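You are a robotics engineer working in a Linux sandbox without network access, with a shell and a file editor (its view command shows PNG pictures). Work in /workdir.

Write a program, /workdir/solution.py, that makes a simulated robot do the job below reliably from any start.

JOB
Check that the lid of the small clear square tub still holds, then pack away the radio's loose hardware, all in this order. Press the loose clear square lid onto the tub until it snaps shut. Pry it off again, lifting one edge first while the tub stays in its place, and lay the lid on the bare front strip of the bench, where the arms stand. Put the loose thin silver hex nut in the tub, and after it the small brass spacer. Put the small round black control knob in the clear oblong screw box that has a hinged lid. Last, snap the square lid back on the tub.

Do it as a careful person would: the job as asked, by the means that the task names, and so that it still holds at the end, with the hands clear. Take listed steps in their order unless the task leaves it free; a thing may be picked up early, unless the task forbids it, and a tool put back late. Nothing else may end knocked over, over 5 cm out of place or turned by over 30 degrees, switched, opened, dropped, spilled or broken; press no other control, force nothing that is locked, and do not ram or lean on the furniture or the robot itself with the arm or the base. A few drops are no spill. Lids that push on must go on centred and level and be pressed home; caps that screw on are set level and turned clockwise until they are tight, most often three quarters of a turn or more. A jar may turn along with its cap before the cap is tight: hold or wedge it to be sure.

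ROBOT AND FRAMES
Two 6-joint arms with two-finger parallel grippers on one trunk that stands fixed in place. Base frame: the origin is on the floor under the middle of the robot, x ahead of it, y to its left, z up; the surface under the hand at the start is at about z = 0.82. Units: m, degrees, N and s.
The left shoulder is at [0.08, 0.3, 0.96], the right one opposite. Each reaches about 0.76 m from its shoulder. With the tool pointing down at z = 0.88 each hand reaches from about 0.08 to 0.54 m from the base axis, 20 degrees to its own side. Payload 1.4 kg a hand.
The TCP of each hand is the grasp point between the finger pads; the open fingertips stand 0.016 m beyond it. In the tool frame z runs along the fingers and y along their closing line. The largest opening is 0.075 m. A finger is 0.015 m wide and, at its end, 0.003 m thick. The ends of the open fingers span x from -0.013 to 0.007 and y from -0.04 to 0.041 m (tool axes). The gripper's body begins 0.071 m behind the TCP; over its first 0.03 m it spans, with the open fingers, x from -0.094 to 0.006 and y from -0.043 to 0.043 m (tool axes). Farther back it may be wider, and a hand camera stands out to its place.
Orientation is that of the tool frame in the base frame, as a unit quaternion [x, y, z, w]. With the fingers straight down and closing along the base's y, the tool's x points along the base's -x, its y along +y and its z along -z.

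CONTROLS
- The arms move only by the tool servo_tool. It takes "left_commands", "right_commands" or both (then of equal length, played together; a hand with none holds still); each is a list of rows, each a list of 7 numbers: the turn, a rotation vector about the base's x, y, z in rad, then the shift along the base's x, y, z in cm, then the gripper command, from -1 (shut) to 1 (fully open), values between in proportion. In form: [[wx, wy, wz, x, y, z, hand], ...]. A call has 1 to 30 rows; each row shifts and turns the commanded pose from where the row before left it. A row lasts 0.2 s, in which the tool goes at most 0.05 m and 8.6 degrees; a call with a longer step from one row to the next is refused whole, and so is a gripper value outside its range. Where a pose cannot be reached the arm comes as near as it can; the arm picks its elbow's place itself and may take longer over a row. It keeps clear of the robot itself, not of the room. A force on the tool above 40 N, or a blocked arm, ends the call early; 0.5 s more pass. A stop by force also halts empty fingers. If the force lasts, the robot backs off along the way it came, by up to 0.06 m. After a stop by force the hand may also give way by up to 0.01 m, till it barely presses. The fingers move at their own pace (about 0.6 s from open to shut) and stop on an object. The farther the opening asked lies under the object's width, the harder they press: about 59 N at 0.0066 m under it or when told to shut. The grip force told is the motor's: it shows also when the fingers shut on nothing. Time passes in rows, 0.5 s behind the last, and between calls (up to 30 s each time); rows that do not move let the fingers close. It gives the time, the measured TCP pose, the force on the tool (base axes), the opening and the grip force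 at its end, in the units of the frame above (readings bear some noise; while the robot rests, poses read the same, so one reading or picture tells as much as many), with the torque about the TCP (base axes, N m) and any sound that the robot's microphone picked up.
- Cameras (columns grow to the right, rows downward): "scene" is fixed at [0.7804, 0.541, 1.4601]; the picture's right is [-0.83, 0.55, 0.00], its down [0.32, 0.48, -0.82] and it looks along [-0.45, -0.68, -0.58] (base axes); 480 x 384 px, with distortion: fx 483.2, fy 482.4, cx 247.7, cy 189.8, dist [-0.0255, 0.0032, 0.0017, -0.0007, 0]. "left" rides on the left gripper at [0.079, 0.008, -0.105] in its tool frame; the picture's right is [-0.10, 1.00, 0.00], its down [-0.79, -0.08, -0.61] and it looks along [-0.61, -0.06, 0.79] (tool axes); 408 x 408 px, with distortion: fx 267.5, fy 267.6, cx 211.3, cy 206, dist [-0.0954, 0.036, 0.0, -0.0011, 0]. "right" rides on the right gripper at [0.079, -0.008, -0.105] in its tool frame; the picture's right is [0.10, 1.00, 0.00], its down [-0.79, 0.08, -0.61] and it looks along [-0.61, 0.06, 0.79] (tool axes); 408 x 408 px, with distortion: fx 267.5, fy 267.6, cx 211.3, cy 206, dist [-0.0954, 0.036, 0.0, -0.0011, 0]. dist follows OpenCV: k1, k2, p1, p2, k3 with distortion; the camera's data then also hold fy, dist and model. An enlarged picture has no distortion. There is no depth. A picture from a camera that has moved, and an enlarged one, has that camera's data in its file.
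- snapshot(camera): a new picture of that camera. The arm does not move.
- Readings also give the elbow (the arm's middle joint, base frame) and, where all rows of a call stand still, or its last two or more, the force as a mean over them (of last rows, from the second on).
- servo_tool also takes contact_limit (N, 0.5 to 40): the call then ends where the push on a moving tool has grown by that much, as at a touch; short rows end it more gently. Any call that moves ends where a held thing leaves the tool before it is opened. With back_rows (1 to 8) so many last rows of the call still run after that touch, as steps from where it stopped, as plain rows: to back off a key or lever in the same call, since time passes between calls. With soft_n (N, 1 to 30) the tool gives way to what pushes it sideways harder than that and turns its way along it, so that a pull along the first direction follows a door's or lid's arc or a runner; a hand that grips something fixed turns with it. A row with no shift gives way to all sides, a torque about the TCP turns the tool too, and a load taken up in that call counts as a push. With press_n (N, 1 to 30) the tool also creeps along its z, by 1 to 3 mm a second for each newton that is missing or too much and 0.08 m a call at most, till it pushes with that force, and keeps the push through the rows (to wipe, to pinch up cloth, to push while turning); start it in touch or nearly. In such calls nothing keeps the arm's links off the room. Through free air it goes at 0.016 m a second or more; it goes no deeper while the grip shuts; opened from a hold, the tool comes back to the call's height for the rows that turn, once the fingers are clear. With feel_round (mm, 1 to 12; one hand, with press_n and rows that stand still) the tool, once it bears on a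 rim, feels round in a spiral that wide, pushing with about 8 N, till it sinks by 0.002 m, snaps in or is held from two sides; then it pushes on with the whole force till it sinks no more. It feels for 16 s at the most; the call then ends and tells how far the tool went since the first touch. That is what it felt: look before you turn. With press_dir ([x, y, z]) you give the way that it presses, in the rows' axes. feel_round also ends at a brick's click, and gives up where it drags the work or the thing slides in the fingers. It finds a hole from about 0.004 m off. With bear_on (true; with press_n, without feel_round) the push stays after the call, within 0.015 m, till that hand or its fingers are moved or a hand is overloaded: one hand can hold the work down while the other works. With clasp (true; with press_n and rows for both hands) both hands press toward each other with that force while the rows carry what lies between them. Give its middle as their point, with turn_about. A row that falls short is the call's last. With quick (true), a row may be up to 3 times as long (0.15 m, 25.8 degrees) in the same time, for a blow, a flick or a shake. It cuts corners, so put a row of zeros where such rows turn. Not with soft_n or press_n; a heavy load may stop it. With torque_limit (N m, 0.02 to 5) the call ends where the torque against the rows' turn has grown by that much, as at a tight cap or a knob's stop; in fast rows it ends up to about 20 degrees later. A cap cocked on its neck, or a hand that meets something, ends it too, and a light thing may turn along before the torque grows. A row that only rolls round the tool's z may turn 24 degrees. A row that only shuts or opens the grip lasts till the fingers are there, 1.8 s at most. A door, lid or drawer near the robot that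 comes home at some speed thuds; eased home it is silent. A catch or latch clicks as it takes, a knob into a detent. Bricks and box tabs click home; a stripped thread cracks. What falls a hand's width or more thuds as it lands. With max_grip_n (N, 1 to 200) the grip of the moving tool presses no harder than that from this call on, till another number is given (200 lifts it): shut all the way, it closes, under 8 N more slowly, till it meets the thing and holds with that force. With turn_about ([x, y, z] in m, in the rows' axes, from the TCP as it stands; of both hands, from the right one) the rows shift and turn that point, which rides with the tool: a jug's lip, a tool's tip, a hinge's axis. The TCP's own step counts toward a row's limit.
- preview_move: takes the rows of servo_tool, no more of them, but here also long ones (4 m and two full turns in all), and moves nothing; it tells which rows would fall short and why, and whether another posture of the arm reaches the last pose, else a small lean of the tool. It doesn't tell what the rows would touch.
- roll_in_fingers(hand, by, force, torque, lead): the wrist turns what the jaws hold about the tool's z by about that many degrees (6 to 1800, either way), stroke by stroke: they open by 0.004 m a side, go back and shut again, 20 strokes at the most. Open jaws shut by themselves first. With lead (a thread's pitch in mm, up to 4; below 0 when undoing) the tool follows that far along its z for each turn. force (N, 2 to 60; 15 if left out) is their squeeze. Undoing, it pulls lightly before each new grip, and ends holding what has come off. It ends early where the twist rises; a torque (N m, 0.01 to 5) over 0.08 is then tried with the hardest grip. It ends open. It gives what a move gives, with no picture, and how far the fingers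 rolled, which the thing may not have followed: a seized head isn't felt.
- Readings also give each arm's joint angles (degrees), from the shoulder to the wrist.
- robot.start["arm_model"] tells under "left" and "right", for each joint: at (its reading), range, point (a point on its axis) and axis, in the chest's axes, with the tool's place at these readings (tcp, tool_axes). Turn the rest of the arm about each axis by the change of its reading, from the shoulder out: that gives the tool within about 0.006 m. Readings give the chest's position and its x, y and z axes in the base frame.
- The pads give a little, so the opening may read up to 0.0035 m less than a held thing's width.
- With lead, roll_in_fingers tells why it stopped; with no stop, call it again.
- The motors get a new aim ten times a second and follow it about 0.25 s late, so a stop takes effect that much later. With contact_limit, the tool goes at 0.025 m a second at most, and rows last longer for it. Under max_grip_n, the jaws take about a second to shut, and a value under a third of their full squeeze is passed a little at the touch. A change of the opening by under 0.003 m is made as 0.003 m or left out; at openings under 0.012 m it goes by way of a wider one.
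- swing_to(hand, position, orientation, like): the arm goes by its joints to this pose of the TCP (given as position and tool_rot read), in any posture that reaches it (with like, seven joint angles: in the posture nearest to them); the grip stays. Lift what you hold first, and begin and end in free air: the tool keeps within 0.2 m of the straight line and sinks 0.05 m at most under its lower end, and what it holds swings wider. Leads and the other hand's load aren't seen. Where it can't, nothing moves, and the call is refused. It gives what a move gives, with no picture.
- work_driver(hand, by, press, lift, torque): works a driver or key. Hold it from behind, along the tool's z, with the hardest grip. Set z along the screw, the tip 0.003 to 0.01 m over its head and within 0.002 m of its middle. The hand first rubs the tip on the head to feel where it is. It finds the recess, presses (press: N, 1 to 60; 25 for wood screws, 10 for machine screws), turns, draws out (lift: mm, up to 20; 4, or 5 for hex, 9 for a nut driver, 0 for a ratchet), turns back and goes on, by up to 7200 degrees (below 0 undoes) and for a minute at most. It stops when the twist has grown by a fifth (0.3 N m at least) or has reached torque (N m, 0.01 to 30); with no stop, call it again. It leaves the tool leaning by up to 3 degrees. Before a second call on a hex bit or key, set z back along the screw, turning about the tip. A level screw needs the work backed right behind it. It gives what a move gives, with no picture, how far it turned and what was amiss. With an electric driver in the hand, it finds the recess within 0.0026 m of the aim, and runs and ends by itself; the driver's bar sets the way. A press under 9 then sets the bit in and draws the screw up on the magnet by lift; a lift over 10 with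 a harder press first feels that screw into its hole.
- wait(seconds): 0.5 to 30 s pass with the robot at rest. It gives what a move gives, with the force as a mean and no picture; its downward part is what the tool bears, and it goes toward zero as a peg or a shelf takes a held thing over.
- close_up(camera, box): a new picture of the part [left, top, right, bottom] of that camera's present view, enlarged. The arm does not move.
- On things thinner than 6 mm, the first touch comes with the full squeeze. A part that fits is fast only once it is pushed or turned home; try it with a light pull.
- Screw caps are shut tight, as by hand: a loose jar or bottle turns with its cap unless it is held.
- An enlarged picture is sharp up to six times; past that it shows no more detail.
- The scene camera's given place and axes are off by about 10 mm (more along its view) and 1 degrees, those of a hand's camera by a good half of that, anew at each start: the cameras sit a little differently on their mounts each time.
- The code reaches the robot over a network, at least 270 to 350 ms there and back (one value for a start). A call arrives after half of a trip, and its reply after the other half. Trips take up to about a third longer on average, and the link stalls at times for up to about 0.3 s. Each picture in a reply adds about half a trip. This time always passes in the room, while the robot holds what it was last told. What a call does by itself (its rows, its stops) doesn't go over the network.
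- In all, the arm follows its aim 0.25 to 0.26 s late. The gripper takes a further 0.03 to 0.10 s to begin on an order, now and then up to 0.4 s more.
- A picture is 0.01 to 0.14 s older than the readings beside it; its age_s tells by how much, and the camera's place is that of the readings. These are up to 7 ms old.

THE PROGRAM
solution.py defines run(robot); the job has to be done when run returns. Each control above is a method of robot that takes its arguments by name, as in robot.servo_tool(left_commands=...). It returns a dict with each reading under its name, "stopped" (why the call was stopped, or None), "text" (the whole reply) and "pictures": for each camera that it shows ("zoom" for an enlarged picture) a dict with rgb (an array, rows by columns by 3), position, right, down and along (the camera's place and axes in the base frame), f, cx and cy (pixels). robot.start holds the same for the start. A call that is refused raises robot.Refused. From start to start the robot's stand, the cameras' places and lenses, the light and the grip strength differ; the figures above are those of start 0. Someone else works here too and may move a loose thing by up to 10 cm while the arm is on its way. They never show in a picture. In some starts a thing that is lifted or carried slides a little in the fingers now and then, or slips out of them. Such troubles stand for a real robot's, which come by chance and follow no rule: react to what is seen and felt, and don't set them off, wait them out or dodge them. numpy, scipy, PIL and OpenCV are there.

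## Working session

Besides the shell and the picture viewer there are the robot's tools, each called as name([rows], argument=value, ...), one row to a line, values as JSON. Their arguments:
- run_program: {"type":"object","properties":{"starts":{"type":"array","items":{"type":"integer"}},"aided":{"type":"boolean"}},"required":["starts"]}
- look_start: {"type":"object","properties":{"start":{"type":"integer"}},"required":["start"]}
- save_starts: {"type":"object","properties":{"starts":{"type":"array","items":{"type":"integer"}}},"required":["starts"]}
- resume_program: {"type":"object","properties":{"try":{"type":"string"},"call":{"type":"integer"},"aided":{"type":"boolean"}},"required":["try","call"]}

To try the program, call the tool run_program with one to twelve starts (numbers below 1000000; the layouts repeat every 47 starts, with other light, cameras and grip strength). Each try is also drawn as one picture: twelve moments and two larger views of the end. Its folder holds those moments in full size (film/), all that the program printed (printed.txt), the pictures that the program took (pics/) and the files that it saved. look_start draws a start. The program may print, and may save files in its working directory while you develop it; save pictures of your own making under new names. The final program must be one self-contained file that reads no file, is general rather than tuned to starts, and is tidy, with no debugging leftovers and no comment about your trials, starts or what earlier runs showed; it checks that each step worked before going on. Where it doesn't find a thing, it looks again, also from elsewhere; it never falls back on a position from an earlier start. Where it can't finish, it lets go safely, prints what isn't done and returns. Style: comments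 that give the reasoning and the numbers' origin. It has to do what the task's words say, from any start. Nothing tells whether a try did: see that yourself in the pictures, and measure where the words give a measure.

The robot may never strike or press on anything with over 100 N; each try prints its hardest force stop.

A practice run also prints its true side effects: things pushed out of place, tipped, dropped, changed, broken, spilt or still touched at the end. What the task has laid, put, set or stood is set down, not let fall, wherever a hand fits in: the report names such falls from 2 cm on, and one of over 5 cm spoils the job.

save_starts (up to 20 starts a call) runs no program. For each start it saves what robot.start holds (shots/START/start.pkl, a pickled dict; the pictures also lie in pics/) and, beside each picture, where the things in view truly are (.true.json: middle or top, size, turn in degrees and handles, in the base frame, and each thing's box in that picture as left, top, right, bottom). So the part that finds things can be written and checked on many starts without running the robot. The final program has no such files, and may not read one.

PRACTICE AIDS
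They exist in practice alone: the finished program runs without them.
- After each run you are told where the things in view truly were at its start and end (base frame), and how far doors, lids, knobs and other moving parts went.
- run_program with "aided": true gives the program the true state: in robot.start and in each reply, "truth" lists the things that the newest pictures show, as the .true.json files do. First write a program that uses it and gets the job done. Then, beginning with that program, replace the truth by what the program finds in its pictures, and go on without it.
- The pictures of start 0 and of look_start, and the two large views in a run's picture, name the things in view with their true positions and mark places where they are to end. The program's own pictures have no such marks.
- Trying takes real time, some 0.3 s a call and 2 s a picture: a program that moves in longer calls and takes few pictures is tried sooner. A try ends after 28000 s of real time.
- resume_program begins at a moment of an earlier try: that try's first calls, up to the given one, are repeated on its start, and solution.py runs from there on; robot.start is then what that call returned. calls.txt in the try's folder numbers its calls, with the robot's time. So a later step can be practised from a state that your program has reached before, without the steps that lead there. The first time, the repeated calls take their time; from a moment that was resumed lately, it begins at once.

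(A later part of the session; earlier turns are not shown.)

run_program(starts=[3,0,12,16,24], aided=true)

```text
start 3: the program crashed; ended at 55 s after 43 calls; force stops 0; side effects: none; picture: runs/011_start3/film.png
truly, at the start (base frame, m): clear nut tub middle [0.47, -0.04, 0.832], turned -90.0 degrees; brass spacer middle [0.515, 0.08, 0.823], turned -90.0 degrees; spare control knob middle [0.59, 0.14, 0.827], turned -90.0 degrees; clear screw box middle [0.773, -0.014, 0.834], turned -72.0 degrees; clear tub lid middle [0.4, 0.08, 0.822], turned -90.0 degrees; tester's sliding jaw middle [0.634, 0.286, 0.842], slid to -0.0 (shut 0.0, open 0.006); cell tester middle [0.649, 0.32, 0.833], turned -90.0 degrees; blue cell tray middle [0.605, 0.46, 0.827], turned -90.0 degrees; battery pack middle [0.655, -0.207, 0.829], turned -89.0 degrees; back cover middle [0.66, -0.216, 0.824], turned -89.0 degrees; precision screwdriver middle [0.735, -0.316, 0.825], turned -131.0 degrees; small hex driver middle [0.743, -0.372, 0.826], turned -154.0 degrees; green filter board middle [0.65, -0.53, 0.826], turned -82.0 degrees; open radio middle [0.66, -0.044, 0.845], turned -90.0 degrees; silicone work mat middle [0.718, -0.108, 0.822], turned -87.0 degrees; silver hex key middle [0.753, -0.157, 0.822], turned 71.0 degrees
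truly, at the end (base frame, m): clear nut tub middle [0.47, -0.04, 0.832], turned -90.0 degrees; thin hex nut middle [0.495, -0.22, 0.821], turned -90.0 degrees; brass spacer middle [0.515, 0.08, 0.823], turned -90.0 degrees; spare control knob middle [0.59, 0.14, 0.827], turned -90.0 degrees; clear screw box middle [0.773, -0.014, 0.834], turned -72.0 degrees; white tape scrap middle [0.705, 0.072, 0.82], turned -90.0 degrees; tester's sliding jaw middle [0.634, 0.286, 0.842], slid to -0.0 (shut 0.0, open 0.006); relay middle [0.768, 0.1, 0.829], turned -90.0 degrees; hexagon coax adapter middle [0.777, 0.108, 0.843], turned -179.0 degrees; knurled coax adapter middle [0.775, 0.092, 0.843], turned -1.0 degrees; open radio middle [0.66, -0.044, 0.845], turned -90.0 degrees; relay middle [0.784, 0.099, 0.829], turned -92.0 degrees; cell tester middle [0.649, 0.32, 0.833], turned -90.0 degrees; black connector bin middle [0.8, 0.133, 0.839], turned -91.0 degrees; black fineliner middle [0.81, 0.132, 0.862], turned 95.0 degrees; clear tub lid middle [0.4, 0.08, 0.822], turned -90.0 degrees
truly, parts that move: tester's sliding jaw slides from 0 (shut) to 6 (open) mm: -0 at the start, -0 to -0 on the way, -0 at the end; scale's tare key slides from 0 (shut) to 2 (open) mm: -0 at the start, -0 to -0 on the way, -0 at the end; clear screw box lid turns from 0 (shut) to 175 (open) degrees: 95 at the start, 95 to 95 on the way, 95 at the end
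gap 0.0751
19.8  right miss mm [-1.2 -0.3  2.2] deg [-0.13  0.41  0.1 ] F [-6.6 -2.8 -2.4] gap 0.0751
21.9  right miss mm [1.5 2.4 1.3] deg [ 0.58 -0.65  0.01] F [-7.5 -3.5 -2.1] gap 0.0751
24.5  right miss mm [ 0.3 -1.  -1.6] deg [0.1  0.05 0.13] F [-1.4  0.5 -0.8] gap 0.0751
build 6.815958023071289 10
31.7 nut arrive right miss mm [-1.58  1.03  0.86] deg [0.31 0.14 0.23] F [-9.2 -2.  -1.1] gap 0.0751
31.7   looked True right miss mm [-0.76 -1.18  1.21] deg [ 0.3   0.22 -0.07] F [-9.2 -2.  -1.1] gap 0.0751
33.9   moved right miss mm [2.03 0.79 0.38] deg [ 0.17 -0.13 -0.08] F [ 2.3 -0.8  1.5] gap 0.0751
33.9   looked True right miss mm [2.08 0.83 0.07] deg [ 0.29 -0.07  0.06] F [ 2.3 -0.8  1.5] gap 0.0751
39.2 tub arrive right miss mm [1.63 3.03 3.95] deg [ 0.24 -0.22  0.18] F [4.2 1.8 2.2] gap 0.0751
39.2   looked True right miss mm [3.01 2.13 2.57] deg [-0.29 -0.24  0.16] F [4.2 1.8 2.2] gap 0.0751
41.4   moved right miss mm [ 1.76 -0.32 -2.19] deg [-0.21  0.23 -0.17] F [4.6 3.5 1.8] gap 0.0751
41.4   looked True right miss mm [ 0.28  1.5  -2.56] deg [-0.32  0.28  0.1 ] F [4.6 3.5 1.8] gap 0.0751
49.7 knob arrive left miss mm [ 5.81  0.82 -7.3 ] deg [-0.31 -0.02 -0.07] F [-7.4  1.5 -2.1] gap 0.0751
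49.7   looked False left miss mm [ 5.81  0.82 -7.3 ] deg [-0.31 -0.02 -0.07] F [-7.4  1.5 -2.1] gap 0.0751
52.0   moved left miss mm [ 0.78 -2.18 -5.93] deg [ 0.06  0.38 -0.23] F [15.4 -4.2  0.6] gap 0.0751
52.0   looked True left miss mm [ 3.78  0.15 -7.36] deg [ 0.03  0.62 -0.31] F [15.4 -4.2  0.6] gap 0.0751
Traceback (most recent call last):
  File "solution.py", line 515, in run
    visit(L,'spacer',off+[.465,.08,.823],-90,10,0.025)
    ~~~~~^^^^^^^^^^^^^^^^^^^^^^^^^^^^^^^^^^^^^^^^^^^^^
  File "solution.py", line 506, in visit
    a.move(p+[0,0,0.03],R,pace=0.03,by_joints=True); show(a,p+[0,0,0.03],R,tag+' arrive')
    ~~~~~~^^^^^^^^^^^^^^^^^^^^^^^^^^^^^^^^^^^^^^^^^
  File "solution.py", line 414, in move
    (aim_p, aim_R), goal = self.to_reading(p, self.pose()[1] if R is None else R)
                           ~~~~~~~~~~~~~~~^^^^^^^^^^^^^^^^^^^^^^^^^^^^^^^^^^^^^^^
  File "solution.py", line 326, in to_reading
    raise Failed(f"the {self.name} arm cannot reach {np.round(p, 3)}")
<run_path>.Failed: the left arm cannot reach [0.52 0.07 0.9 ]

start 0: the program ran to its end; ended at 82 s after 66 calls; force stops 0; side effects: none; picture: runs/011_start0/film.png
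truly, at the start (base frame, m): clear nut tub middle [0.37, -0.09, 0.832], turned -90.0 degrees; thin hex nut middle [0.395, -0.27, 0.821], turned -90.0 degrees; brass spacer middle [0.415, 0.03, 0.823], turned -90.0 degrees; spare control knob middle [0.49, 0.09, 0.827], turned -90.0 degrees; clear screw box middle [0.673, -0.064, 0.834], turned -72.0 degrees; tester's sliding jaw middle [0.534, 0.236, 0.842], slid to -0.0 (shut 0.0, open 0.006); orange AA cell middle [0.505, 0.4, 0.829], turned -2.0 degrees; cell tester middle [0.549, 0.27, 0.833], turned -90.0 degrees; blue cell tray middle [0.505, 0.41, 0.827], turned -90.0 degrees; red AA cell middle [0.505, 0.42, 0.829], turned 2.0 degrees; battery pack middle [0.555, -0.257, 0.829], turned -89.0 degrees; back cover middle [0.56, -0.266, 0.824], turned -89.0 degrees; blue AA cell middle [0.505, 0.44, 0.829], turned 0.0 degrees; green AA cell middle [0.505, 0.46, 0.829], turned -2.0 degrees; precision screwdriver middle [0.635, -0.366, 0.825], turned -131.0 degrees; open radio middle [0.56, -0.094, 0.845], turned -90.0 degrees
truly, at the end (base frame, m): clear nut tub middle [0.423, -0.166, 0.832], turned -93.0 degrees; thin hex nut middle [0.395, -0.27, 0.821], turned -90.0 degrees; brass spacer middle [0.415, 0.03, 0.823], turned -90.0 degrees; spare control knob middle [0.49, 0.09, 0.827], turned -90.0 degrees; clear screw box middle [0.673, -0.064, 0.834], turned -72.0 degrees; tester's sliding jaw middle [0.534, 0.236, 0.842], slid to -0.0 (shut 0.0, open 0.006); battery pack middle [0.555, -0.257, 0.829], turned -89.0 degrees; back cover middle [0.56, -0.266, 0.824], turned -89.0 degrees; clear tub lid middle [0.3, 0.03, 0.822], turned -90.0 degrees; precision screwdriver middle [0.635, -0.366, 0.825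], turned -131.0 degrees; open radio middle [0.56, -0.094, 0.845], turned -90.0 degrees; small hex driver middle [0.643, -0.422, 0.826], turned -154.0 degrees; silicone work mat middle [0.618, -0.158, 0.822], turned -87.0 degrees; silver hex key middle [0.653, -0.207, 0.822], turned 71.0 degrees; dark hex key middle [0.654, -0.23, 0.822], turned -122.0 degrees; cover screw middle [0.648, -0.171, 0.824], turned 30.0 degrees
truly, parts that move: tester's sliding jaw slides from 0 (shut) to 6 (open) mm: -0 at the start, -0 to -0 on the way, -0 at the end; scale's tare key slides from 0 (shut) to 2 (open) mm: -0 at the start, -0 to -0 on the way, -0 at the end; clear screw box lid turns from 0 (shut) to 175 (open) degrees: 95 at the start, 95 to 95 on the way, 95 at the end
418701 10
29.0 nut arrive right miss mm [-0.37 -0.43  1.09] deg [ 0.1  -0.29  0.03] F [ 5.3  0.3 -0.1] gap 0.0749
29.0   looked True right miss mm [-0.87 -0.09  1.68] deg [ 0.15 -0.07  0.15] F [ 5.3  0.3 -0.1] gap 0.0749
31.4   moved right miss mm [ 0.5   1.15 -1.71] deg [-0.06  0.35  0.13] F [-3.7 -1.4  1.3] gap 0.0749
31.4   looked True right miss mm [ 0.37  0.08 -1.48] deg [ 0.17  0.2  -0.06] F [-3.7 -1.4  1.3] gap 0.0749
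36.3 tub arrive right miss mm [ 3.17 -0.37  0.36] deg [-0.1  -0.43  0.14] F [ 1.9 -0.4 -1.1] gap 0.0749
36.3   looked True right miss mm [ 4.14 -1.02  0.3 ] deg [-0.48 -0.26  0.04] F [ 1.9 -0.4 -1.1] gap 0.0749
38.4   moved right miss mm [ 0.69 -0.11 -0.99] deg [ 0.02 -0.28 -0.11] F [ 0.3 -0.3  1.5] gap 0.0749
38.4   looked True right miss mm [ 0.5  -0.26 -1.59] deg [-0.01 -0.11 -0.1 ] F [ 0.3 -0.3  1.5] gap 0.0749
45.8 knob arrive left miss mm [ 0.18 -2.68 -0.56] deg [-0.41  0.35  0.04] F [-4.5  4.1  0. ] gap 0.0749
45.8   looked True left miss mm [ 2.   -0.54 -1.37] deg [-0.02  0.34  0.2 ] F [-4.5  4.1  0. ] gap 0.0749
48.2   moved left miss mm [ 0.88  0.29 -0.67] deg [-0.09  0.11 -0.16] F [-0.6  0.   1.7] gap 0.0749
48.2   looked True left miss mm [ 0.51  0.32 -0.31] deg [-0.02  0.06 -0.02] F [-0.6  0.   1.7] gap 0.0749
53.9 spacer arrive left miss mm [ 0.98 -0.32 -0.79] deg [ 0.41 -0.02  0.29] F [-3.8  4.8 -1.1] gap 0.0749
53.9   looked True left miss mm [ 1.44 -0.08 -2.29] deg [ 0.64 -0.14  0.47] F [-3.8  4.8 -1.1] gap 0.0749
56.3   moved left miss mm [1.84 0.13 0.02] deg [ 0.08 -0.24  0.24] F [ 0.7 -0.3  2.2] gap 0.0749
56.3   looked True left miss mm [ 0.92 -0.81  0.4 ] deg [ 0.14 -0.34 -0.03] F [ 0.7 -0.3  2.2] gap 0.0749
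62.7 lid arrive left miss mm [ 0.06 -1.34  6.14] deg [ 1.36 -0.15 -0.05] F [ 4.  -4.2  0.2] gap 0.0749
62.7   looked True left miss mm [0.58 0.02 4.71] deg [1.8  0.04 0.03] F [ 4.  -4.2  0.2] gap 0.0749
65.0   moved left miss mm [ 0.24 -1.35 -2.63] deg [-0.04  0.14  0.15] F [ 2.1 -4.3  1.5] gap 0.0749
65.0   looked True left miss mm [-0.66 -2.12 -2.54] deg [-0.01  0.    0.04] F [ 2.1 -4.3  1.5] gap 0.0749
71.3 tub arrive left miss mm [-0.87 -0.83  1.63] deg [ 0.62 -0.7   0.25] F [-3.1  4.  -2.6] gap 0.0749
71.3   looked True left miss mm [1.04 0.2  0.1 ] deg [ 0.75 -0.86  0.54] F [-3.1  4.  -2.6] gap 0.0749
73.5   moved left miss mm [ 0.16 -1.47 -1.55] deg [-0.17  0.01 -0.39] F [ 4.1 -4.   1.6] gap 0.0749
73.5   looked True left miss mm [-1.63 -2.42 -1.66] deg [-0.07 -0.   -0.7 ] F [ 4.1 -4.   1.6] gap 0.0749

start 12: the program ran to its end; ended at 88 s after 66 calls; force stops 0; side effects: none; picture: runs/011_start12/film.png
truly, at the start (base frame, m): clear nut tub middle [0.42, 0.01, 0.832], turned -90.0 degrees; thin hex nut middle [0.445, -0.17, 0.821], turned -90.0 degrees; brass spacer middle [0.465, 0.13, 0.823], turned -90.0 degrees; spare control knob middle [0.54, 0.19, 0.827], turned -90.0 degrees; clear screw box middle [0.723, 0.036, 0.834], turned -72.0 degrees; clear tub lid middle [0.35, 0.13, 0.822], turned -90.0 degrees; tester's sliding jaw middle [0.584, 0.336, 0.842], slid to -0.0 (shut 0.0, open 0.006); cell tester middle [0.599, 0.37, 0.833], turned -90.0 degrees; black AA cell middle [0.555, 0.46, 0.829], turned 2.0 degrees; purple AA cell middle [0.555, 0.48, 0.829], turned 0.0 degrees; orange AA cell middle [0.555, 0.5, 0.829], turned -2.0 degrees; back cover middle [0.61, -0.166, 0.824], turned -89.0 degrees; battery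 pack middle [0.605, -0.157, 0.829], turned -89.0 degrees; blue cell tray middle [0.555, 0.51, 0.827], turned -90.0 degrees; red AA cell middle [0.555, 0.52, 0.829], turned 2.0 degrees; green filter board middle [0.6, -0.48, 0.826], turned -82.0 degrees
truly, at the end (base frame, m): clear nut tub middle [0.42, 0.01, 0.832], turned -90.0 degrees; thin hex nut middle [0.445, -0.17, 0.821], turned -90.0 degrees; brass spacer middle [0.465, 0.13, 0.823], turned -90.0 degrees; spare control knob middle [0.54, 0.19, 0.827], turned -90.0 degrees; clear screw box middle [0.723, 0.036, 0.834], turned -72.0 degrees; clear tub lid middle [0.35, 0.13, 0.822], turned -90.0 degrees; tester's sliding jaw middle [0.584, 0.336, 0.842], slid to -0.0 (shut 0.0, open 0.006); cell tester middle [0.599, 0.37, 0.833], turned -90.0 degrees; battery pack middle [0.605, -0.157, 0.829], turned -89.0 degrees; back cover middle [0.61, -0.166, 0.824], turned -89.0 degrees; green filter board middle [0.6, -0.48, 0.826], turned -82.0 degrees; small hex driver middle [0.693, -0.322, 0.826], turned -154.0 degrees; precision screwdriver middle [0.685, -0.266, 0.825], turned -131.0 degrees; steel dish middle [0.55, -0.585, 0.834], turned -90.0 degrees; white tape scrap middle [0.655, 0.122, 0.82], turned -90.0 degrees; knurled coax adapter middle [0.719, 0.183, 0.828], turned -93.0 degrees
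truly, parts that move: tester's sliding jaw slides from 0 (shut) to 6 (open) mm: -0 at the start, -0 to -0 on the way, -0 at the end; clear screw box lid turns from 0 (shut) to 175 (open) degrees: 95 at the start, 95 to 95 on the way, 95 at the end

build 7.343348026275635 10
32.7 nut arrive right miss mm [ 0.24  0.82 -2.49] deg [0.03 0.26 0.1 ] F [-2.1 -0.9  0.7] gap 0.0749
32.7   looked True right miss mm [ 0.49  0.51 -2.26] deg [0.12 0.26 0.11] F [-2.1 -0.9  0.7] gap 0.0749
34.9   moved right miss mm [0.86 0.53 0.13] deg [0.23 0.26 0.12] F [ 0.  -0.3  2.4] gap 0.0749
34.9   looked True right miss mm [0.88 0.6  0.04] deg [0.15 0.21 0.12] F [ 0.  -0.3  2.4] gap 0.0749
40.1 tub arrive right miss mm [-0.1   0.3   0.71] deg [ 0.2   0.46 -0.04] F [-2.6 -2.2 -0.4] gap 0.0749
40.1   looked True right miss mm [ 1.09  0.29 -0.37] deg [-0.13  0.39  0.06] F [-2.6 -2.2 -0.4] gap 0.0749
42.4   moved right miss mm [-1.45 -0.35 -4.39] deg [-0.34  0.52  0.03] F [-0.2 -0.4  1.2] gap 0.0749
42.4   looked True right miss mm [-1.03 -1.48 -4.58] deg [-0.33  0.7  -0.05] F [-0.2 -0.4  1.2] gap 0.0749
49.9 knob arrive left miss mm [-1.7  -0.85 -2.63] deg [0.15 0.58 0.21] F [-9.9  2.  -2.4] gap 0.0749
49.9   looked True left miss mm [-0.38  1.09 -2.87] deg [0.34 0.33 0.42] F [-9.9  2.  -2.4] gap 0.0749
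52.3   moved left miss mm [ 2.08 -0.38 -0.36] deg [ 0.1   0.14 -0.21] F [ 0.5 -0.1  3.1] gap 0.0749
52.3   looked True left miss mm [ 2.42 -0.61  0.2 ] deg [ 0.07  0.18 -0.13] F [ 0.5 -0.1  3.1] gap 0.0749
58.5 spacer arrive left miss mm [ 0.54  0.53 -3.49] deg [ 0.77 -0.09  0.07] F [-3.3  3.2 -1.4] gap 0.0749
58.5   looked True left miss mm [ 1.05  1.94 -3.43] deg [ 0.84 -0.35  0.22] F [-3.3  3.2 -1.4] gap 0.0749
60.8   moved left miss mm [ 0.4   0.96 -1.4 ] deg [-0.05  0.05 -0.05] F [-0.5 -0.5  1.6] gap 0.0749
60.8   looked True left miss mm [-0.47 -0.53 -1.28] deg [-0.02  0.08 -0.23] F [-0.5 -0.5  1.6] gap 0.0749
67.5 lid arrive left miss mm [ 0.15 -2.6   2.64] deg [ 1.05  0.49 -0.06] F [ 6.7 -2.9  1.2] gap 0.0749
67.5   looked True left miss mm [-0.63 -1.01  0.94] deg [ 1.23  0.72 -0.08] F [ 6.7 -2.9  1.2] gap 0.0749
69.7   moved left miss mm [-0.25 -0.91 -2.8 ] deg [0.16 0.26 0.02] F [-0.5 -0.9  1.4] gap 0.0749
69.7   looked True left miss mm [-0.75 -2.19 -2.85] deg [ 0.3   0.08 -0.14] F [-0.5 -0.9  1.4] gap 0.0749
76.2 tub arrive left miss mm [ 1.48 -0.05  0.74] deg [ 0.6  -0.55 -0.24] F [-6.9  5.3 -1.7] gap 0.0749
76.2   looked True left miss mm [2.84 1.98 0.11] deg [ 0.82 -0.58  0.18] F [-6.9  5.3 -1.7] gap 0.0749
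78.6   moved left miss mm [ 0.62 -1.43  0.22] deg [ 0.26 -0.17  0.18] F [ 1.5 -1.   0.4] gap 0.0749
78.6   looked True left miss mm [ 1.22 -1.31 -0.01] deg [ 0.32 -0.18  0.11] F [ 1.5 -1.   0.4] gap 0.0749

start 16: the program ran to its end; ended at 76 s after 66 calls; force stops 0; side effects: none; picture: runs/011_start16/film.png
truly, at the start (base frame, m): clear nut tub middle [0.42, -0.09, 0.832], turned -90.0 degrees; thin hex nut middle [0.445, -0.27, 0.821], turned -90.0 degrees; brass spacer middle [0.465, 0.03, 0.823], turned -90.0 degrees; spare control knob middle [0.54, 0.09, 0.827], turned -90.0 degrees; clear screw box middle [0.723, -0.064, 0.834], turned -72.0 degrees; black AA cell middle [0.555, 0.36, 0.829], turned 2.0 degrees; purple AA cell middle [0.555, 0.38, 0.829], turned 0.0 degrees; orange AA cell middle [0.555, 0.4, 0.829], turned -2.0 degrees; tester's sliding jaw middle [0.584, 0.236, 0.842], slid to -0.0 (shut 0.0, open 0.006); blue cell tray middle [0.555, 0.41, 0.827], turned -90.0 degrees; red AA cell middle [0.555, 0.42, 0.829], turned 2.0 degrees; cell tester middle [0.599, 0.27, 0.833], turned -90.0 degrees; blue AA cell middle [0.555, 0.44, 0.829], turned 0.0 degrees; battery pack middle [0.605, -0.257, 0.829], turned -89.0 degrees; back cover middle [0.61, -0.266, 0.824], turned -89.0 degrees; white battery wire middle [0.582, -0.184, 0.842]
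truly, at the end (base frame, m): clear nut tub middle [0.42, -0.09, 0.832], turned -90.0 degrees; thin hex nut middle [0.445, -0.27, 0.821], turned -90.0 degrees; brass spacer middle [0.465, 0.03, 0.823], turned -90.0 degrees; spare control knob middle [0.54, 0.09, 0.827], turned -90.0 degrees; clear screw box middle [0.723, -0.064, 0.834], turned -72.0 degrees; black AA cell middle [0.555, 0.36, 0.829], turned 2.0 degrees; purple AA cell middle [0.555, 0.38, 0.829], turned 0.0 degrees; orange AA cell middle [0.555, 0.4, 0.829], turned -2.0 degrees; tester's sliding jaw middle [0.584, 0.236, 0.842], slid to -0.0 (shut 0.0, open 0.006); blue cell tray middle [0.555, 0.41, 0.827], turned -90.0 degrees; red AA cell middle [0.555, 0.42, 0.829], turned 2.0 degrees; cell tester middle [0.599, 0.27, 0.833], turned -90.0 degrees; battery plug middle [0.577, -0.176, 0.849], turned -90.0 degrees; blue AA cell middle [0.555, 0.44, 0.829], turned 0.0 degrees; white battery wire middle [0.582, -0.184, 0.842]; black battery wire middle [0.584, -0.184, 0.843]
truly, parts that move: tester's sliding jaw slides from 0 (shut) to 6 (open) mm: -0 at the start, -0 to -0 on the way, -0 at the end; scale's tare key slides from 0 (shut) to 2 (open) mm: -0 at the start, -0 to -0 on the way, -0 at the end; clear screw box lid turns from 0 (shut) to 175 (open) degrees: 95 at the start, 95 to 95 on the way, 95 at the end
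749
build 3.111375093460083 10
26.7 nut arrive right miss mm [ 1.18 -0.76 -0.93] deg [-0.08 -0.3   0.19] F [3.3 1.2 2.9] gap 0.0749
26.7   looked True right miss mm [ 1.12  0.7  -0.75] deg [-0.01 -0.31  0.38] F [3.3 1.2 2.9] gap 0.0749
28.7   moved right miss mm [-0.3   0.65 -0.82] deg [ 0.3  -0.08 -0.4 ] F [4.5 0.5 1.8] gap 0.0749
28.7   looked True right miss mm [-0.77  0.73 -1.46] deg [ 0.33 -0.05 -0.5 ] F [4.5 0.5 1.8] gap 0.0749
33.3 tub arrive right miss mm [-4.04 -0.52 -3.37] deg [-0.49  1.08  0.36] F [ 3.2  1.2 -2.4] gap 0.0749
33.3   looked True right miss mm [-2.86 -2.78 -3.84] deg [-0.87  1.27 -0.11] F [ 3.2  1.2 -2.4] gap 0.0749
35.3   moved right miss mm [0.94 0.7  3.09] deg [ 0.1  -0.58 -0.44] F [0.4 0.7 1.9] gap 0.0749
35.3   looked True right miss mm [0.97 0.57 2.54] deg [ 0.19 -0.53 -0.16] F [0.4 0.7 1.9] gap 0.0749
42.4 knob arrive left miss mm [-0.03 -1.61 -0.41] deg [-0.11  0.19 -0.26] F [-5.4  3.8 -0.1] gap 0.0749
42.4   looked True left miss mm [ 2.85 -0.53  0.13] deg [ 0.42  0.11 -0.29] F [-5.4  3.8 -0.1] gap 0.0749
44.4   moved left miss mm [-0.52  0.59 -6.28] deg [ 0.23  0.75 -0.  ] F [-3.8  0.2 -0.2] gap 0.0749
44.4   looked True left miss mm [-0.82  0.48 -6.94] deg [0.35 0.58 0.11] F [-3.8  0.2 -0.2] gap 0.0749
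50.1 spacer arrive left miss mm [-0.42 -1.23  0.  ] deg [ 0.5  -0.03 -0.3 ] F [-9.8  7.2 -1.8] gap 0.0749
50.1   looked True left miss mm [ 1.76 -0.38  1.58] deg [ 0.37 -0.04 -0.24] F [-9.8  7.2 -1.8] gap 0.0749
52.1   moved left miss mm [-0.06 -1.15 -3.07] deg [ 0.38  0.62 -0.14] F [ 8.5 -5.4  1.5] gap 0.0749
52.1   looked True left miss mm [ 0.33 -0.72 -4.75] deg [ 0.46  0.63 -0.25] F [ 8.5 -5.4  1.5] gap 0.0749
58.3 lid arrive left miss mm [ 0.13 -1.6   5.92] deg [ 1.17 -0.05  0.25] F [ 6.  -3.8  0.9] gap 0.0749
58.3   looked True left miss mm [-2.92 -2.78  5.07] deg [1.65 0.12 0.16] F [ 6.  -3.8  0.9] gap 0.0749
60.3   moved left miss mm [ 0.23 -2.47  1.17] deg [ 0.21 -0.51 -0.2 ] F [-0.5 -0.5  1.7] gap 0.0749
60.3   looked True left miss mm [-0.88 -3.72  1.5 ] deg [ 0.24 -0.72 -0.32] F [-0.5 -0.5  1.7] gap 0.0749
66.4 tub arrive left miss mm [ 0.61 -1.12  1.82] deg [-0.02 -0.8   0.31] F [-7.3  7.5 -2. ] gap 0.0749
66.4   looked True left miss mm [2.37 1.92 0.96] deg [ 0.19 -0.73  0.6 ] F [-7.3  7.5 -2. ] gap 0.0749
68.4   moved left miss mm [-1.16  0.98 -2.46] deg [ 0.86  0.44 -0.11] F [ 8.3 -7.2  0.8] gap 0.0749
68.4   looked True left miss mm [-1.07  1.15 -3.98] deg [ 0.87  0.58 -0.24] F [ 8.3 -7.2  0.8] gap 0.0749

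start 24: the program ran to its end; ended at 83 s after 66 calls; force stops 0; side effects: none; picture: runs/011_start24/film.png
truly, at the start (base frame, m): clear nut tub middle [0.42, -0.04, 0.832], turned -90.0 degrees; thin hex nut middle [0.445, -0.22, 0.821], turned -90.0 degrees; brass spacer middle [0.465, 0.08, 0.823], turned -90.0 degrees; spare control knob middle [0.54, 0.14, 0.827], turned -90.0 degrees; clear screw box middle [0.723, -0.014, 0.834], turned -72.0 degrees; tester's sliding jaw middle [0.584, 0.286, 0.842], slid to -0.0 (shut 0.0, open 0.006); black AA cell middle [0.555, 0.41, 0.829], turned 2.0 degrees; cell tester middle [0.599, 0.32, 0.833], turned -90.0 degrees; purple AA cell middle [0.555, 0.43, 0.829], turned 0.0 degrees; orange AA cell middle [0.555, 0.45, 0.829], turned -2.0 degrees; blue cell tray middle [0.555, 0.46, 0.827], turned -90.0 degrees; clear tub lid middle [0.35, 0.08, 0.822], turned -90.0 degrees; red AA cell middle [0.555, 0.47, 0.829], turned 2.0 degrees; battery pack middle [0.605, -0.207, 0.829], turned -89.0 degrees; back cover middle [0.61, -0.216, 0.824], turned -89.0 degrees; blue AA cell middle [0.555, 0.49, 0.829], turned 0.0 degrees
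truly, at the end (base frame, m): clear nut tub middle [0.42, -0.04, 0.832], turned -90.0 degrees; thin hex nut middle [0.445, -0.22, 0.821], turned -90.0 degrees; brass spacer middle [0.465, 0.08, 0.823], turned -90.0 degrees; spare control knob middle [0.54, 0.14, 0.827], turned -90.0 degrees; clear screw box middle [0.723, -0.014, 0.834], turned -72.0 degrees; tester's sliding jaw middle [0.584, 0.286, 0.842], slid to -0.0 (shut 0.0, open 0.006); black AA cell middle [0.555, 0.41, 0.829], turned 2.0 degrees; clear tub lid middle [0.35, 0.08, 0.822], turned -90.0 degrees; purple AA cell middle [0.555, 0.43, 0.829], turned 0.0 degrees; cell tester middle [0.599, 0.32, 0.833], turned -90.0 degrees; orange AA cell middle [0.555, 0.45, 0.829], turned -2.0 degrees; blue cell tray middle [0.555, 0.46, 0.827], turned -90.0 degrees; red AA cell middle [0.555, 0.47, 0.829], turned 2.0 degrees; battery pack middle [0.605, -0.207, 0.829], turned -89.0 degrees; blue AA cell middle [0.555, 0.49, 0.829], turned 0.0 degrees; back cover middle [0.61, -0.216, 0.824], turned -89.0 degrees
truly, parts that move: tester's sliding jaw slides from 0 (shut) to 6 (open) mm: -0 at the start, -0 to -0 on the way, -0 at the end; scale's tare key slides from 0 (shut) to 2 (open) mm: -0 at the start, -0 to -0 on the way, -0 at the end; clear screw box lid turns from 0 (shut) to 175 (open) degrees: 95 at the start, 95 to 95 on the way, 95 at the end
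319749116897583 10
30.4 nut arrive right miss mm [ 1.55 -0.61  0.46] deg [-0.19 -0.65 -0.2 ] F [ 1.2 -0.9  2.8] gap 0.0751
30.4   looked True right miss mm [ 1.77 -2.19  0.82] deg [-0.17 -0.61 -0.26] F [ 1.2 -0.9  2.8] gap 0.0751
32.6   moved right miss mm [ 0.96 -1.26 -3.43] deg [-0.17  0.07 -0.14] F [ 2.2 -0.7  2.5] gap 0.0751
32.6   looked True right miss mm [ 0.94 -1.63 -3.43] deg [-0.26  0.03 -0.19] F [ 2.2 -0.7  2.5] gap 0.0751
37.5 tub arrive right miss mm [-0.34  1.3   3.59] deg [0.05 0.23 0.35] F [-7.9 -6.2 -3.1] gap 0.0751
37.5   looked True right miss mm [0.47 1.27 2.01] deg [-0.15  0.31  0.54] F [-7.9 -6.2 -3.1] gap 0.0751
39.9   moved right miss mm [ 1.87 -0.16  2.18] deg [ 0.08 -0.38 -0.12] F [1.2 1.1 1.6] gap 0.0751
39.9   looked True right miss mm [1.11 0.55 2.38] deg [ 0.07 -0.38 -0.01] F [1.2 1.1 1.6] gap 0.0751
47.3 knob arrive left miss mm [ 0.14 -1.06 -0.27] deg [ 0.09  0.39 -0.41] F [-11.6   4.6  -2.5] gap 0.0751
47.3   looked True left miss mm [2.68 1.89 0.83] deg [ 0.38 -0.02 -0.2 ] F [-11.6   4.6  -2.5] gap 0.0751
49.4   moved left miss mm [ 3.07 -1.12 -0.08] deg [-0.16 -0.26 -0.06] F [ 3.  -1.7  2.4] gap 0.0751
49.4   looked True left miss mm [ 1.88 -0.37 -1.59] deg [-0.12 -0.16 -0.08] F [ 3.  -1.7  2.4] gap 0.0751
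55.1 spacer arrive left miss mm [ 1.37 -0.67  2.3 ] deg [ 0.53 -0.09  0.17] F [ 2.3 -1.5  1.3] gap 0.0751
55.1   looked True left miss mm [ 0.17 -1.43  2.1 ] deg [ 0.78 -0.24  0.18] F [ 2.3 -1.5  1.3] gap 0.0751
57.3   moved left miss mm [-1.87 -0.88 -3.58] deg [ 0.26  0.52 -0.44] F [ 4.3 -3.4  1.4] gap 0.0751
57.3   looked True left miss mm [-2.21 -1.65 -3.73] deg [ 0.35  0.49 -0.54] F [ 4.3 -3.4  1.4] gap 0.0751
63.7 lid arrive left miss mm [-0.87 -0.64  1.96] deg [ 0.61  0.53 -0.07] F [ 1.1  0.1 -0.7] gap 0.0751
63.7   looked True left miss mm [-0.53  1.94  0.82] deg [0.91 0.74 0.18] F [ 1.1  0.1 -0.7] gap 0.0751
66.0   moved left miss mm [-0.43 -1.21  0.73] deg [-0.18  0.17 -0.17] F [0.3 0.1 2.4] gap 0.0751
66.0   looked True left miss mm [ 0.05 -0.87  1.2 ] deg [-0.1  -0.   -0.27] F [0.3 0.1 2.4] gap 0.0751
72.3 tub arrive left miss mm [-0.68  0.16  2.47] deg [ 0.53 -0.77 -0.18] F [-2.6  3.  -0.9] gap 0.0751
72.3   looked True left miss mm [-0.58  0.35  0.87] deg [ 0.69 -0.9  -0.11] F [-2.6  3.  -0.9] gap 0.0751
74.4   moved left miss mm [ 0.02 -0.74 -1.13] deg [ 0.25  0.01 -0.12] F [ 1.2 -0.3  2.2] gap 0.0751
74.4   looked True left miss mm [-1.33 -2.37 -1.02] deg [ 0.29 -0.16 -0.45] F [ 1.2 -0.3  2.2] gap 0.0751
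```

```bash
cd /workdir && ls -la . src dev runs && cat src/10_views.py
```

```text
.:
total 3000
drwxr-xr-x  8 agent agent    4096 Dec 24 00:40 .
drwxr-xr-x 22 root  root     4096 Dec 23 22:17 ..
-rw-r--r--  1 agent agent    1646 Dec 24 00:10 base0.py
drwxr-xr-x  2 agent agent    4096 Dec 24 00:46 dev
-rw-r--r--  1 agent agent  392695 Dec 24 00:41 m0.png
-rw-r--r--  1 agent agent 2598576 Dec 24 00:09 m1.png
-rw-r--r--  1 agent agent    5072 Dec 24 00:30 o9.txt
drwxr-xr-x  2 agent agent    4096 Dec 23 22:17 pics
drwxr-xr-x 15 agent agent    4096 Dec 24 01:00 runs
drwxr-xr-x 51 agent agent    4096 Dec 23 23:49 shots
-rw-r--r--  1 agent agent   25769 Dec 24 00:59 solution.py
drwxr-xr-x  2 agent agent    4096 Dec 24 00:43 src
drwxr-xr-x  3 agent agent    4096 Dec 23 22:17 start0
-rw-r--r--  1 agent agent     629 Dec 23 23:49 tab.py

dev:
total 52
drwxr-xr-x 2 agent agent 4096 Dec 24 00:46 .
drwxr-xr-x 8 agent agent 4096 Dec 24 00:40 ..
-rw-r--r-- 1 agent agent 4256 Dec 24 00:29 ba.py
-rw-r--r-- 1 agent agent 1068 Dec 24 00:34 fric.py
-rw-r--r-- 1 agent agent 1397 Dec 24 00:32 grid.py
-rw-r--r-- 1 agent agent  692 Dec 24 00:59 head.py
-rw-r--r-- 1 agent agent 2387 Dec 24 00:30 kin.py
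-rw-r--r-- 1 agent agent 2524 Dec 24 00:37 reach.py
-rw-r--r-- 1 agent agent 2247 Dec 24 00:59 t1.py
-rw-r--r-- 1 agent agent  578 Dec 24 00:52 t2.py
-rw-r--r-- 1 agent agent 1620 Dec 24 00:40 tips.py
-rw-r--r-- 1 agent agent  832 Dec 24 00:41 tips2.py

runs:
total 60
drwxr-xr-x 15 agent agent 4096 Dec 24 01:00 .
drwxr-xr-x  8 agent agent 4096 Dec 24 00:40 ..
drwxr-xr-x  3 agent agent 4096 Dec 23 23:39 002_start1
drwxr-xr-x  4 agent agent 4096 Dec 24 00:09 005_start4
drwxr-xr-x  4 agent agent 4096 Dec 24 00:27 006_start4
drwxr-xr-x  4 agent agent 4096 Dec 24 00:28 006_start9
drwxr-xr-x  4 agent agent 4096 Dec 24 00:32 007_start4
drwxr-xr-x  4 agent agent 4096 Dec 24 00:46 008_start3
drwxr-xr-x  4 agent agent 4096 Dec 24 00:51 009_start3
drwxr-xr-x  4 agent agent 4096 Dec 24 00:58 010_start1
drwxr-xr-x  4 agent agent 4096 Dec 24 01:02 011_start0
drwxr-xr-x  4 agent agent 4096 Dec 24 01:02 011_start12
drwxr-xr-x  4 agent agent 4096 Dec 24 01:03 011_start16
drwxr-xr-x  4 agent agent 4096 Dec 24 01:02 011_start24
drwxr-xr-x  4 agent agent 4096 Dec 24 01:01 011_start3

src:
total 36
drwxr-xr-x 2 agent agent  4096 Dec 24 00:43 .
drwxr-xr-x 8 agent agent  4096 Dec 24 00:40 ..
-rw-r--r-- 1 agent agent  9045 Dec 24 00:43 10_views.py
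-rw-r--r-- 1 agent agent 13785 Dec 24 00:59 20_arms.py
import cv2
import numpy as np
from scipy.optimize import least_squares, minimize
from scipy.spatial.transform import Rotation

BENCH = 0.82                 # height of the bench top; the map is built on this plane
UP = np.array([0.0, 0.0, 1.0])


class Failed(Exception):
    """A step cannot be finished; the message says why."""


def turn(vector):
    return Rotation.from_rotvec(vector).as_matrix()


def turn_between(a, b):
    """The rotation vector, in base axes, that takes orientation a to b."""
    return Rotation.from_matrix(b @ a.T).as_rotvec()


def about(axis, degrees):
    return Rotation.from_euler(axis, degrees, degrees=True).as_matrix()


def tool_axes(yaw=0.0, lean=0.0):
    """Fingers down, then leaning `lean` degrees so that they point towards the heading `yaw`.
    The closing line stays level and across that heading."""
    return about("z", yaw) @ about("y", -lean) @ np.diag([-1.0, 1.0, -1.0])


def nearest_angle(angle, wanted, period):
    """The angle equal to `angle` modulo `period` that lies nearest to `wanted`."""
    return wanted + (angle - wanted + period / 2) % period - period / 2


def blur(image, sigma):
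    return cv2.GaussianBlur(image, (0, 0), sigma)


# ------------------------------------------------------------------ pictures

class View:
    """A picture with its camera: axes R (right, down, along as columns) and place t."""

    def __init__(self, picture, pose=None):
        self.rgb = picture["rgb"].astype(np.float32)
        self.gray = self.rgb.mean(axis=2)
        self.K = np.array([[picture["f"], 0, picture["cx"]],
                           [0, picture.get("fy", picture["f"]), picture["cy"]], [0, 0, 1.0]])
        self.dist = np.array(picture.get("dist", np.zeros(5)), float)
        axes = np.c_[picture["right"], picture["down"], picture["along"]]
        self.told = Rotation.from_matrix(axes).as_matrix(), np.array(picture["position"], float)
        self.R, self.t = pose or self.told

    def project(self, points):
        local = (points - self.t) @ self.R
        depth = np.maximum(local[..., 2], 1e-3)
        # The lens model holds only inside the picture; the clip keeps far points outside of it.
        x, y = np.clip(local[..., 0] / depth, -2, 2), np.clip(local[..., 1] / depth, -2, 2)
        k1, k2, p1, p2, _ = self.dist
        r2 = x * x + y * y
        radial = 1 + k1 * r2 + k2 * r2 * r2
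        u = x * radial + 2 * p1 * x * y + p2 * (r2 + 2 * x * x)
        v = y * radial + 2 * p2 * x * y + p1 * (r2 + 2 * y * y)
        return np.stack([u * self.K[0, 0] + self.K[0, 2], v * self.K[1, 1] + self.K[1, 2]], -1)

    def sample(self, image, points):
        """Values of an image of this view at a 2-D array of points in space; 0 outside."""
        uv = self.project(points).astype(np.float32)
        return cv2.remap(image, uv[..., 0], uv[..., 1], cv2.INTER_LINEAR)

    def ground(self, z=BENCH):
        """Where the middle of the view meets the plane z. For a hand camera, whose lower half
        the gripper fills, the middle of the upper half."""
        ray = self.R @ np.linalg.solve(self.K, [self.gray.shape[1] / 2, self.gray.shape[0] * 0.35, 1])
        return self.t + ray * (z - self.t[2]) / min(ray[2], -0.2)


def level_grid(centre, half, step):
    """Points of a level square patch about `centre`: columns run along x, rows along y."""
    ticks = np.arange(-half, half + step / 2, step)
    x, y = np.meshgrid(ticks, ticks)
    return np.stack([x, y, np.zeros_like(x)], -1) + centre


def meet_bench(R, t, rays):
    """Where camera rays meet the bench; R and t may be one pose or one for each ray."""
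    world = np.einsum("...ij,...j->...i", R, rays)
    return t[..., :2] + world[:, :2] * (BENCH - t[..., 2:]) / world[:, 2:]


class Speckle:
    """The bench's speckle in one view, as SIFT features of its top-down projection."""
    STEP = 0.0005            # about the hand cameras' pixel on the bench

    def __init__(self, view):
        self.view = view
        grid = level_grid(view.ground(), 0.16, self.STEP)
        top = view.sample(view.gray, grid)
        # Equalise the contrast, and leave out the dark gripper and what lies outside the picture.
        lit = (top > 0.45 * np.percentile(top[top > 0], 80)).astype(np.uint8)
        detail = (top - blur(top, 5)) / (blur(top, 5) + 10)
        detail /= np.sqrt(blur(detail ** 2, 8)) + 0.01
        points, self.words = cv2.SIFT_create(3000, contrastThreshold=0.02).detectAndCompute(
            np.clip(128 + 40 * detail, 0, 255).astype(np.uint8), cv2.erode(lit, np.ones((15, 15))))
        pixels = np.array([p.pt for p in points]).reshape(-1, 2)
        self.rays = (grid[0, 0] + np.c_[pixels * self.STEP, np.zeros(len(pixels))] - view.t) @ view.R

    def places(self):
        return meet_bench(self.view.R, self.view.t, self.rays)

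    def match(self, other):
        """Index pairs of the features that both views show and that lie in one plane."""
        none = np.zeros((0, 2), int)
        if min(len(self.rays), len(other.rays)) < 20:
            return none
        here, there = self.places(), other.places()
        pairs = np.array([(a.queryIdx, a.trainIdx)
                          for a, b in cv2.BFMatcher().knnMatch(self.words, other.words, k=2)
                          if a.distance < 0.8 * b.distance], int).reshape(-1, 2)
        # 6 degrees of reading error at 0.3 m, in both views: more than that is a false match.
        pairs = pairs[np.linalg.norm(here[pairs[:, 0]] - there[pairs[:, 1]], axis=1) < 0.06]
        if len(pairs) < 20:
            return none
        _, fits = cv2.findHomography(here[pairs[:, 0]] * 1e3, there[pairs[:, 1]] * 1e3, cv2.RANSAC, 0.6)
        return pairs[fits.ravel() > 0] if fits is not None and fits.sum() >= 20 else none


class BenchMap:
    """Speckle features of the bench in a few views whose poses agree with each other.

    The joint readings are off by millimetres and degrees. Any later picture that shows some of the
    same speckle gives its camera's true pose over the bench to a few tenths of a millimetre."""

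    def __init__(self):
        self.frames = []

    def build(self, views):
        """Adjust the views' poses until each speckle lies at one place, seen from all of them."""
        frames = [Speckle(view) for view in views]
        links = [(i, j, a.match(b)[::4]) for i, a in enumerate(frames) for j, b in enumerate(frames[:i])
                 if np.linalg.norm(a.view.ground() - b.view.ground()) < 0.25]
        links = [link for link in links if len(link[2])]
        if not links:
            raise Failed("the hand cameras show no bench texture to measure against")
        first = np.concatenate([np.full(len(m), i) for i, _, m in links])
        second = np.concatenate([np.full(len(m), j) for _, j, m in links])
        rays1 = np.concatenate([frames[i].rays[m[:, 0]] for i, _, m in links])
        rays2 = np.concatenate([frames[j].rays[m[:, 1]] for _, j, m in links])
        R0, t0 = np.array([v.R for v in views]), np.array([v.t for v in views])

        def poses(x):
            x = x.reshape(-1, 6)
            return turn(x[:, :3]) @ R0, t0 + x[:, 3:]

        def misfit(x):
            R, t = poses(x)
            apart = meet_bench(R[first], t[first], rays1) - meet_bench(R[second], t[second], rays2)
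            # As an angle (1 mrad is a quarter pixel), so that a smaller map is no better fit.
            apart /= (t[first, 2:] + t[second, 2:]) / 2 - BENCH
            return np.r_[apart.ravel() / 0.001, (x.reshape(-1, 6) / np.repeat([0.1, 0.01], 3)).ravel()]

        x = least_squares(misfit, np.zeros(6 * len(views)), x_scale="jac").x
        x = least_squares(misfit, x, x_scale="jac", loss="soft_l1", f_scale=2).x
        for view, R, t in zip(views, *poses(x)):
            view.R, view.t = R, t
        self.frames = [frames[i] for i in sorted({*first, *second})]

    def rescale(self, factor, about_point):
        for frame in self.frames:
            frame.view.t = about_point + (frame.view.t - about_point) * factor

    def locate(self, view):
        """Correct the view's pose by the speckle that it shows. Tells whether that worked."""
        if not self.frames:
            return False
        new = Speckle(view)
        rays, places = [], []
        for frame in sorted(self.frames, key=lambda f: np.linalg.norm(f.view.ground() - view.ground()))[:3]:
            pairs = new.match(frame)
            rays.append(new.rays[pairs[:, 0]])
            places.append(frame.places()[pairs[:, 1]])
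        rays, places = np.concatenate(rays), np.concatenate(places)
        # A small or narrow patch of speckle leaves the camera's tilt open.
        if len(rays) < 40 or np.sqrt(np.linalg.eigvalsh(np.cov(places.T))[0]) < 0.008:
            return False
        x = least_squares(lambda x: (meet_bench(turn(x[:3]) @ view.R, view.t + x[3:], rays) - places).ravel(),
                          np.zeros(6), x_scale="jac", loss="soft_l1", f_scale=0.0003).x
        view.R, view.t = turn(x[:3]) @ view.R, view.t + x[3:]
        return True
```

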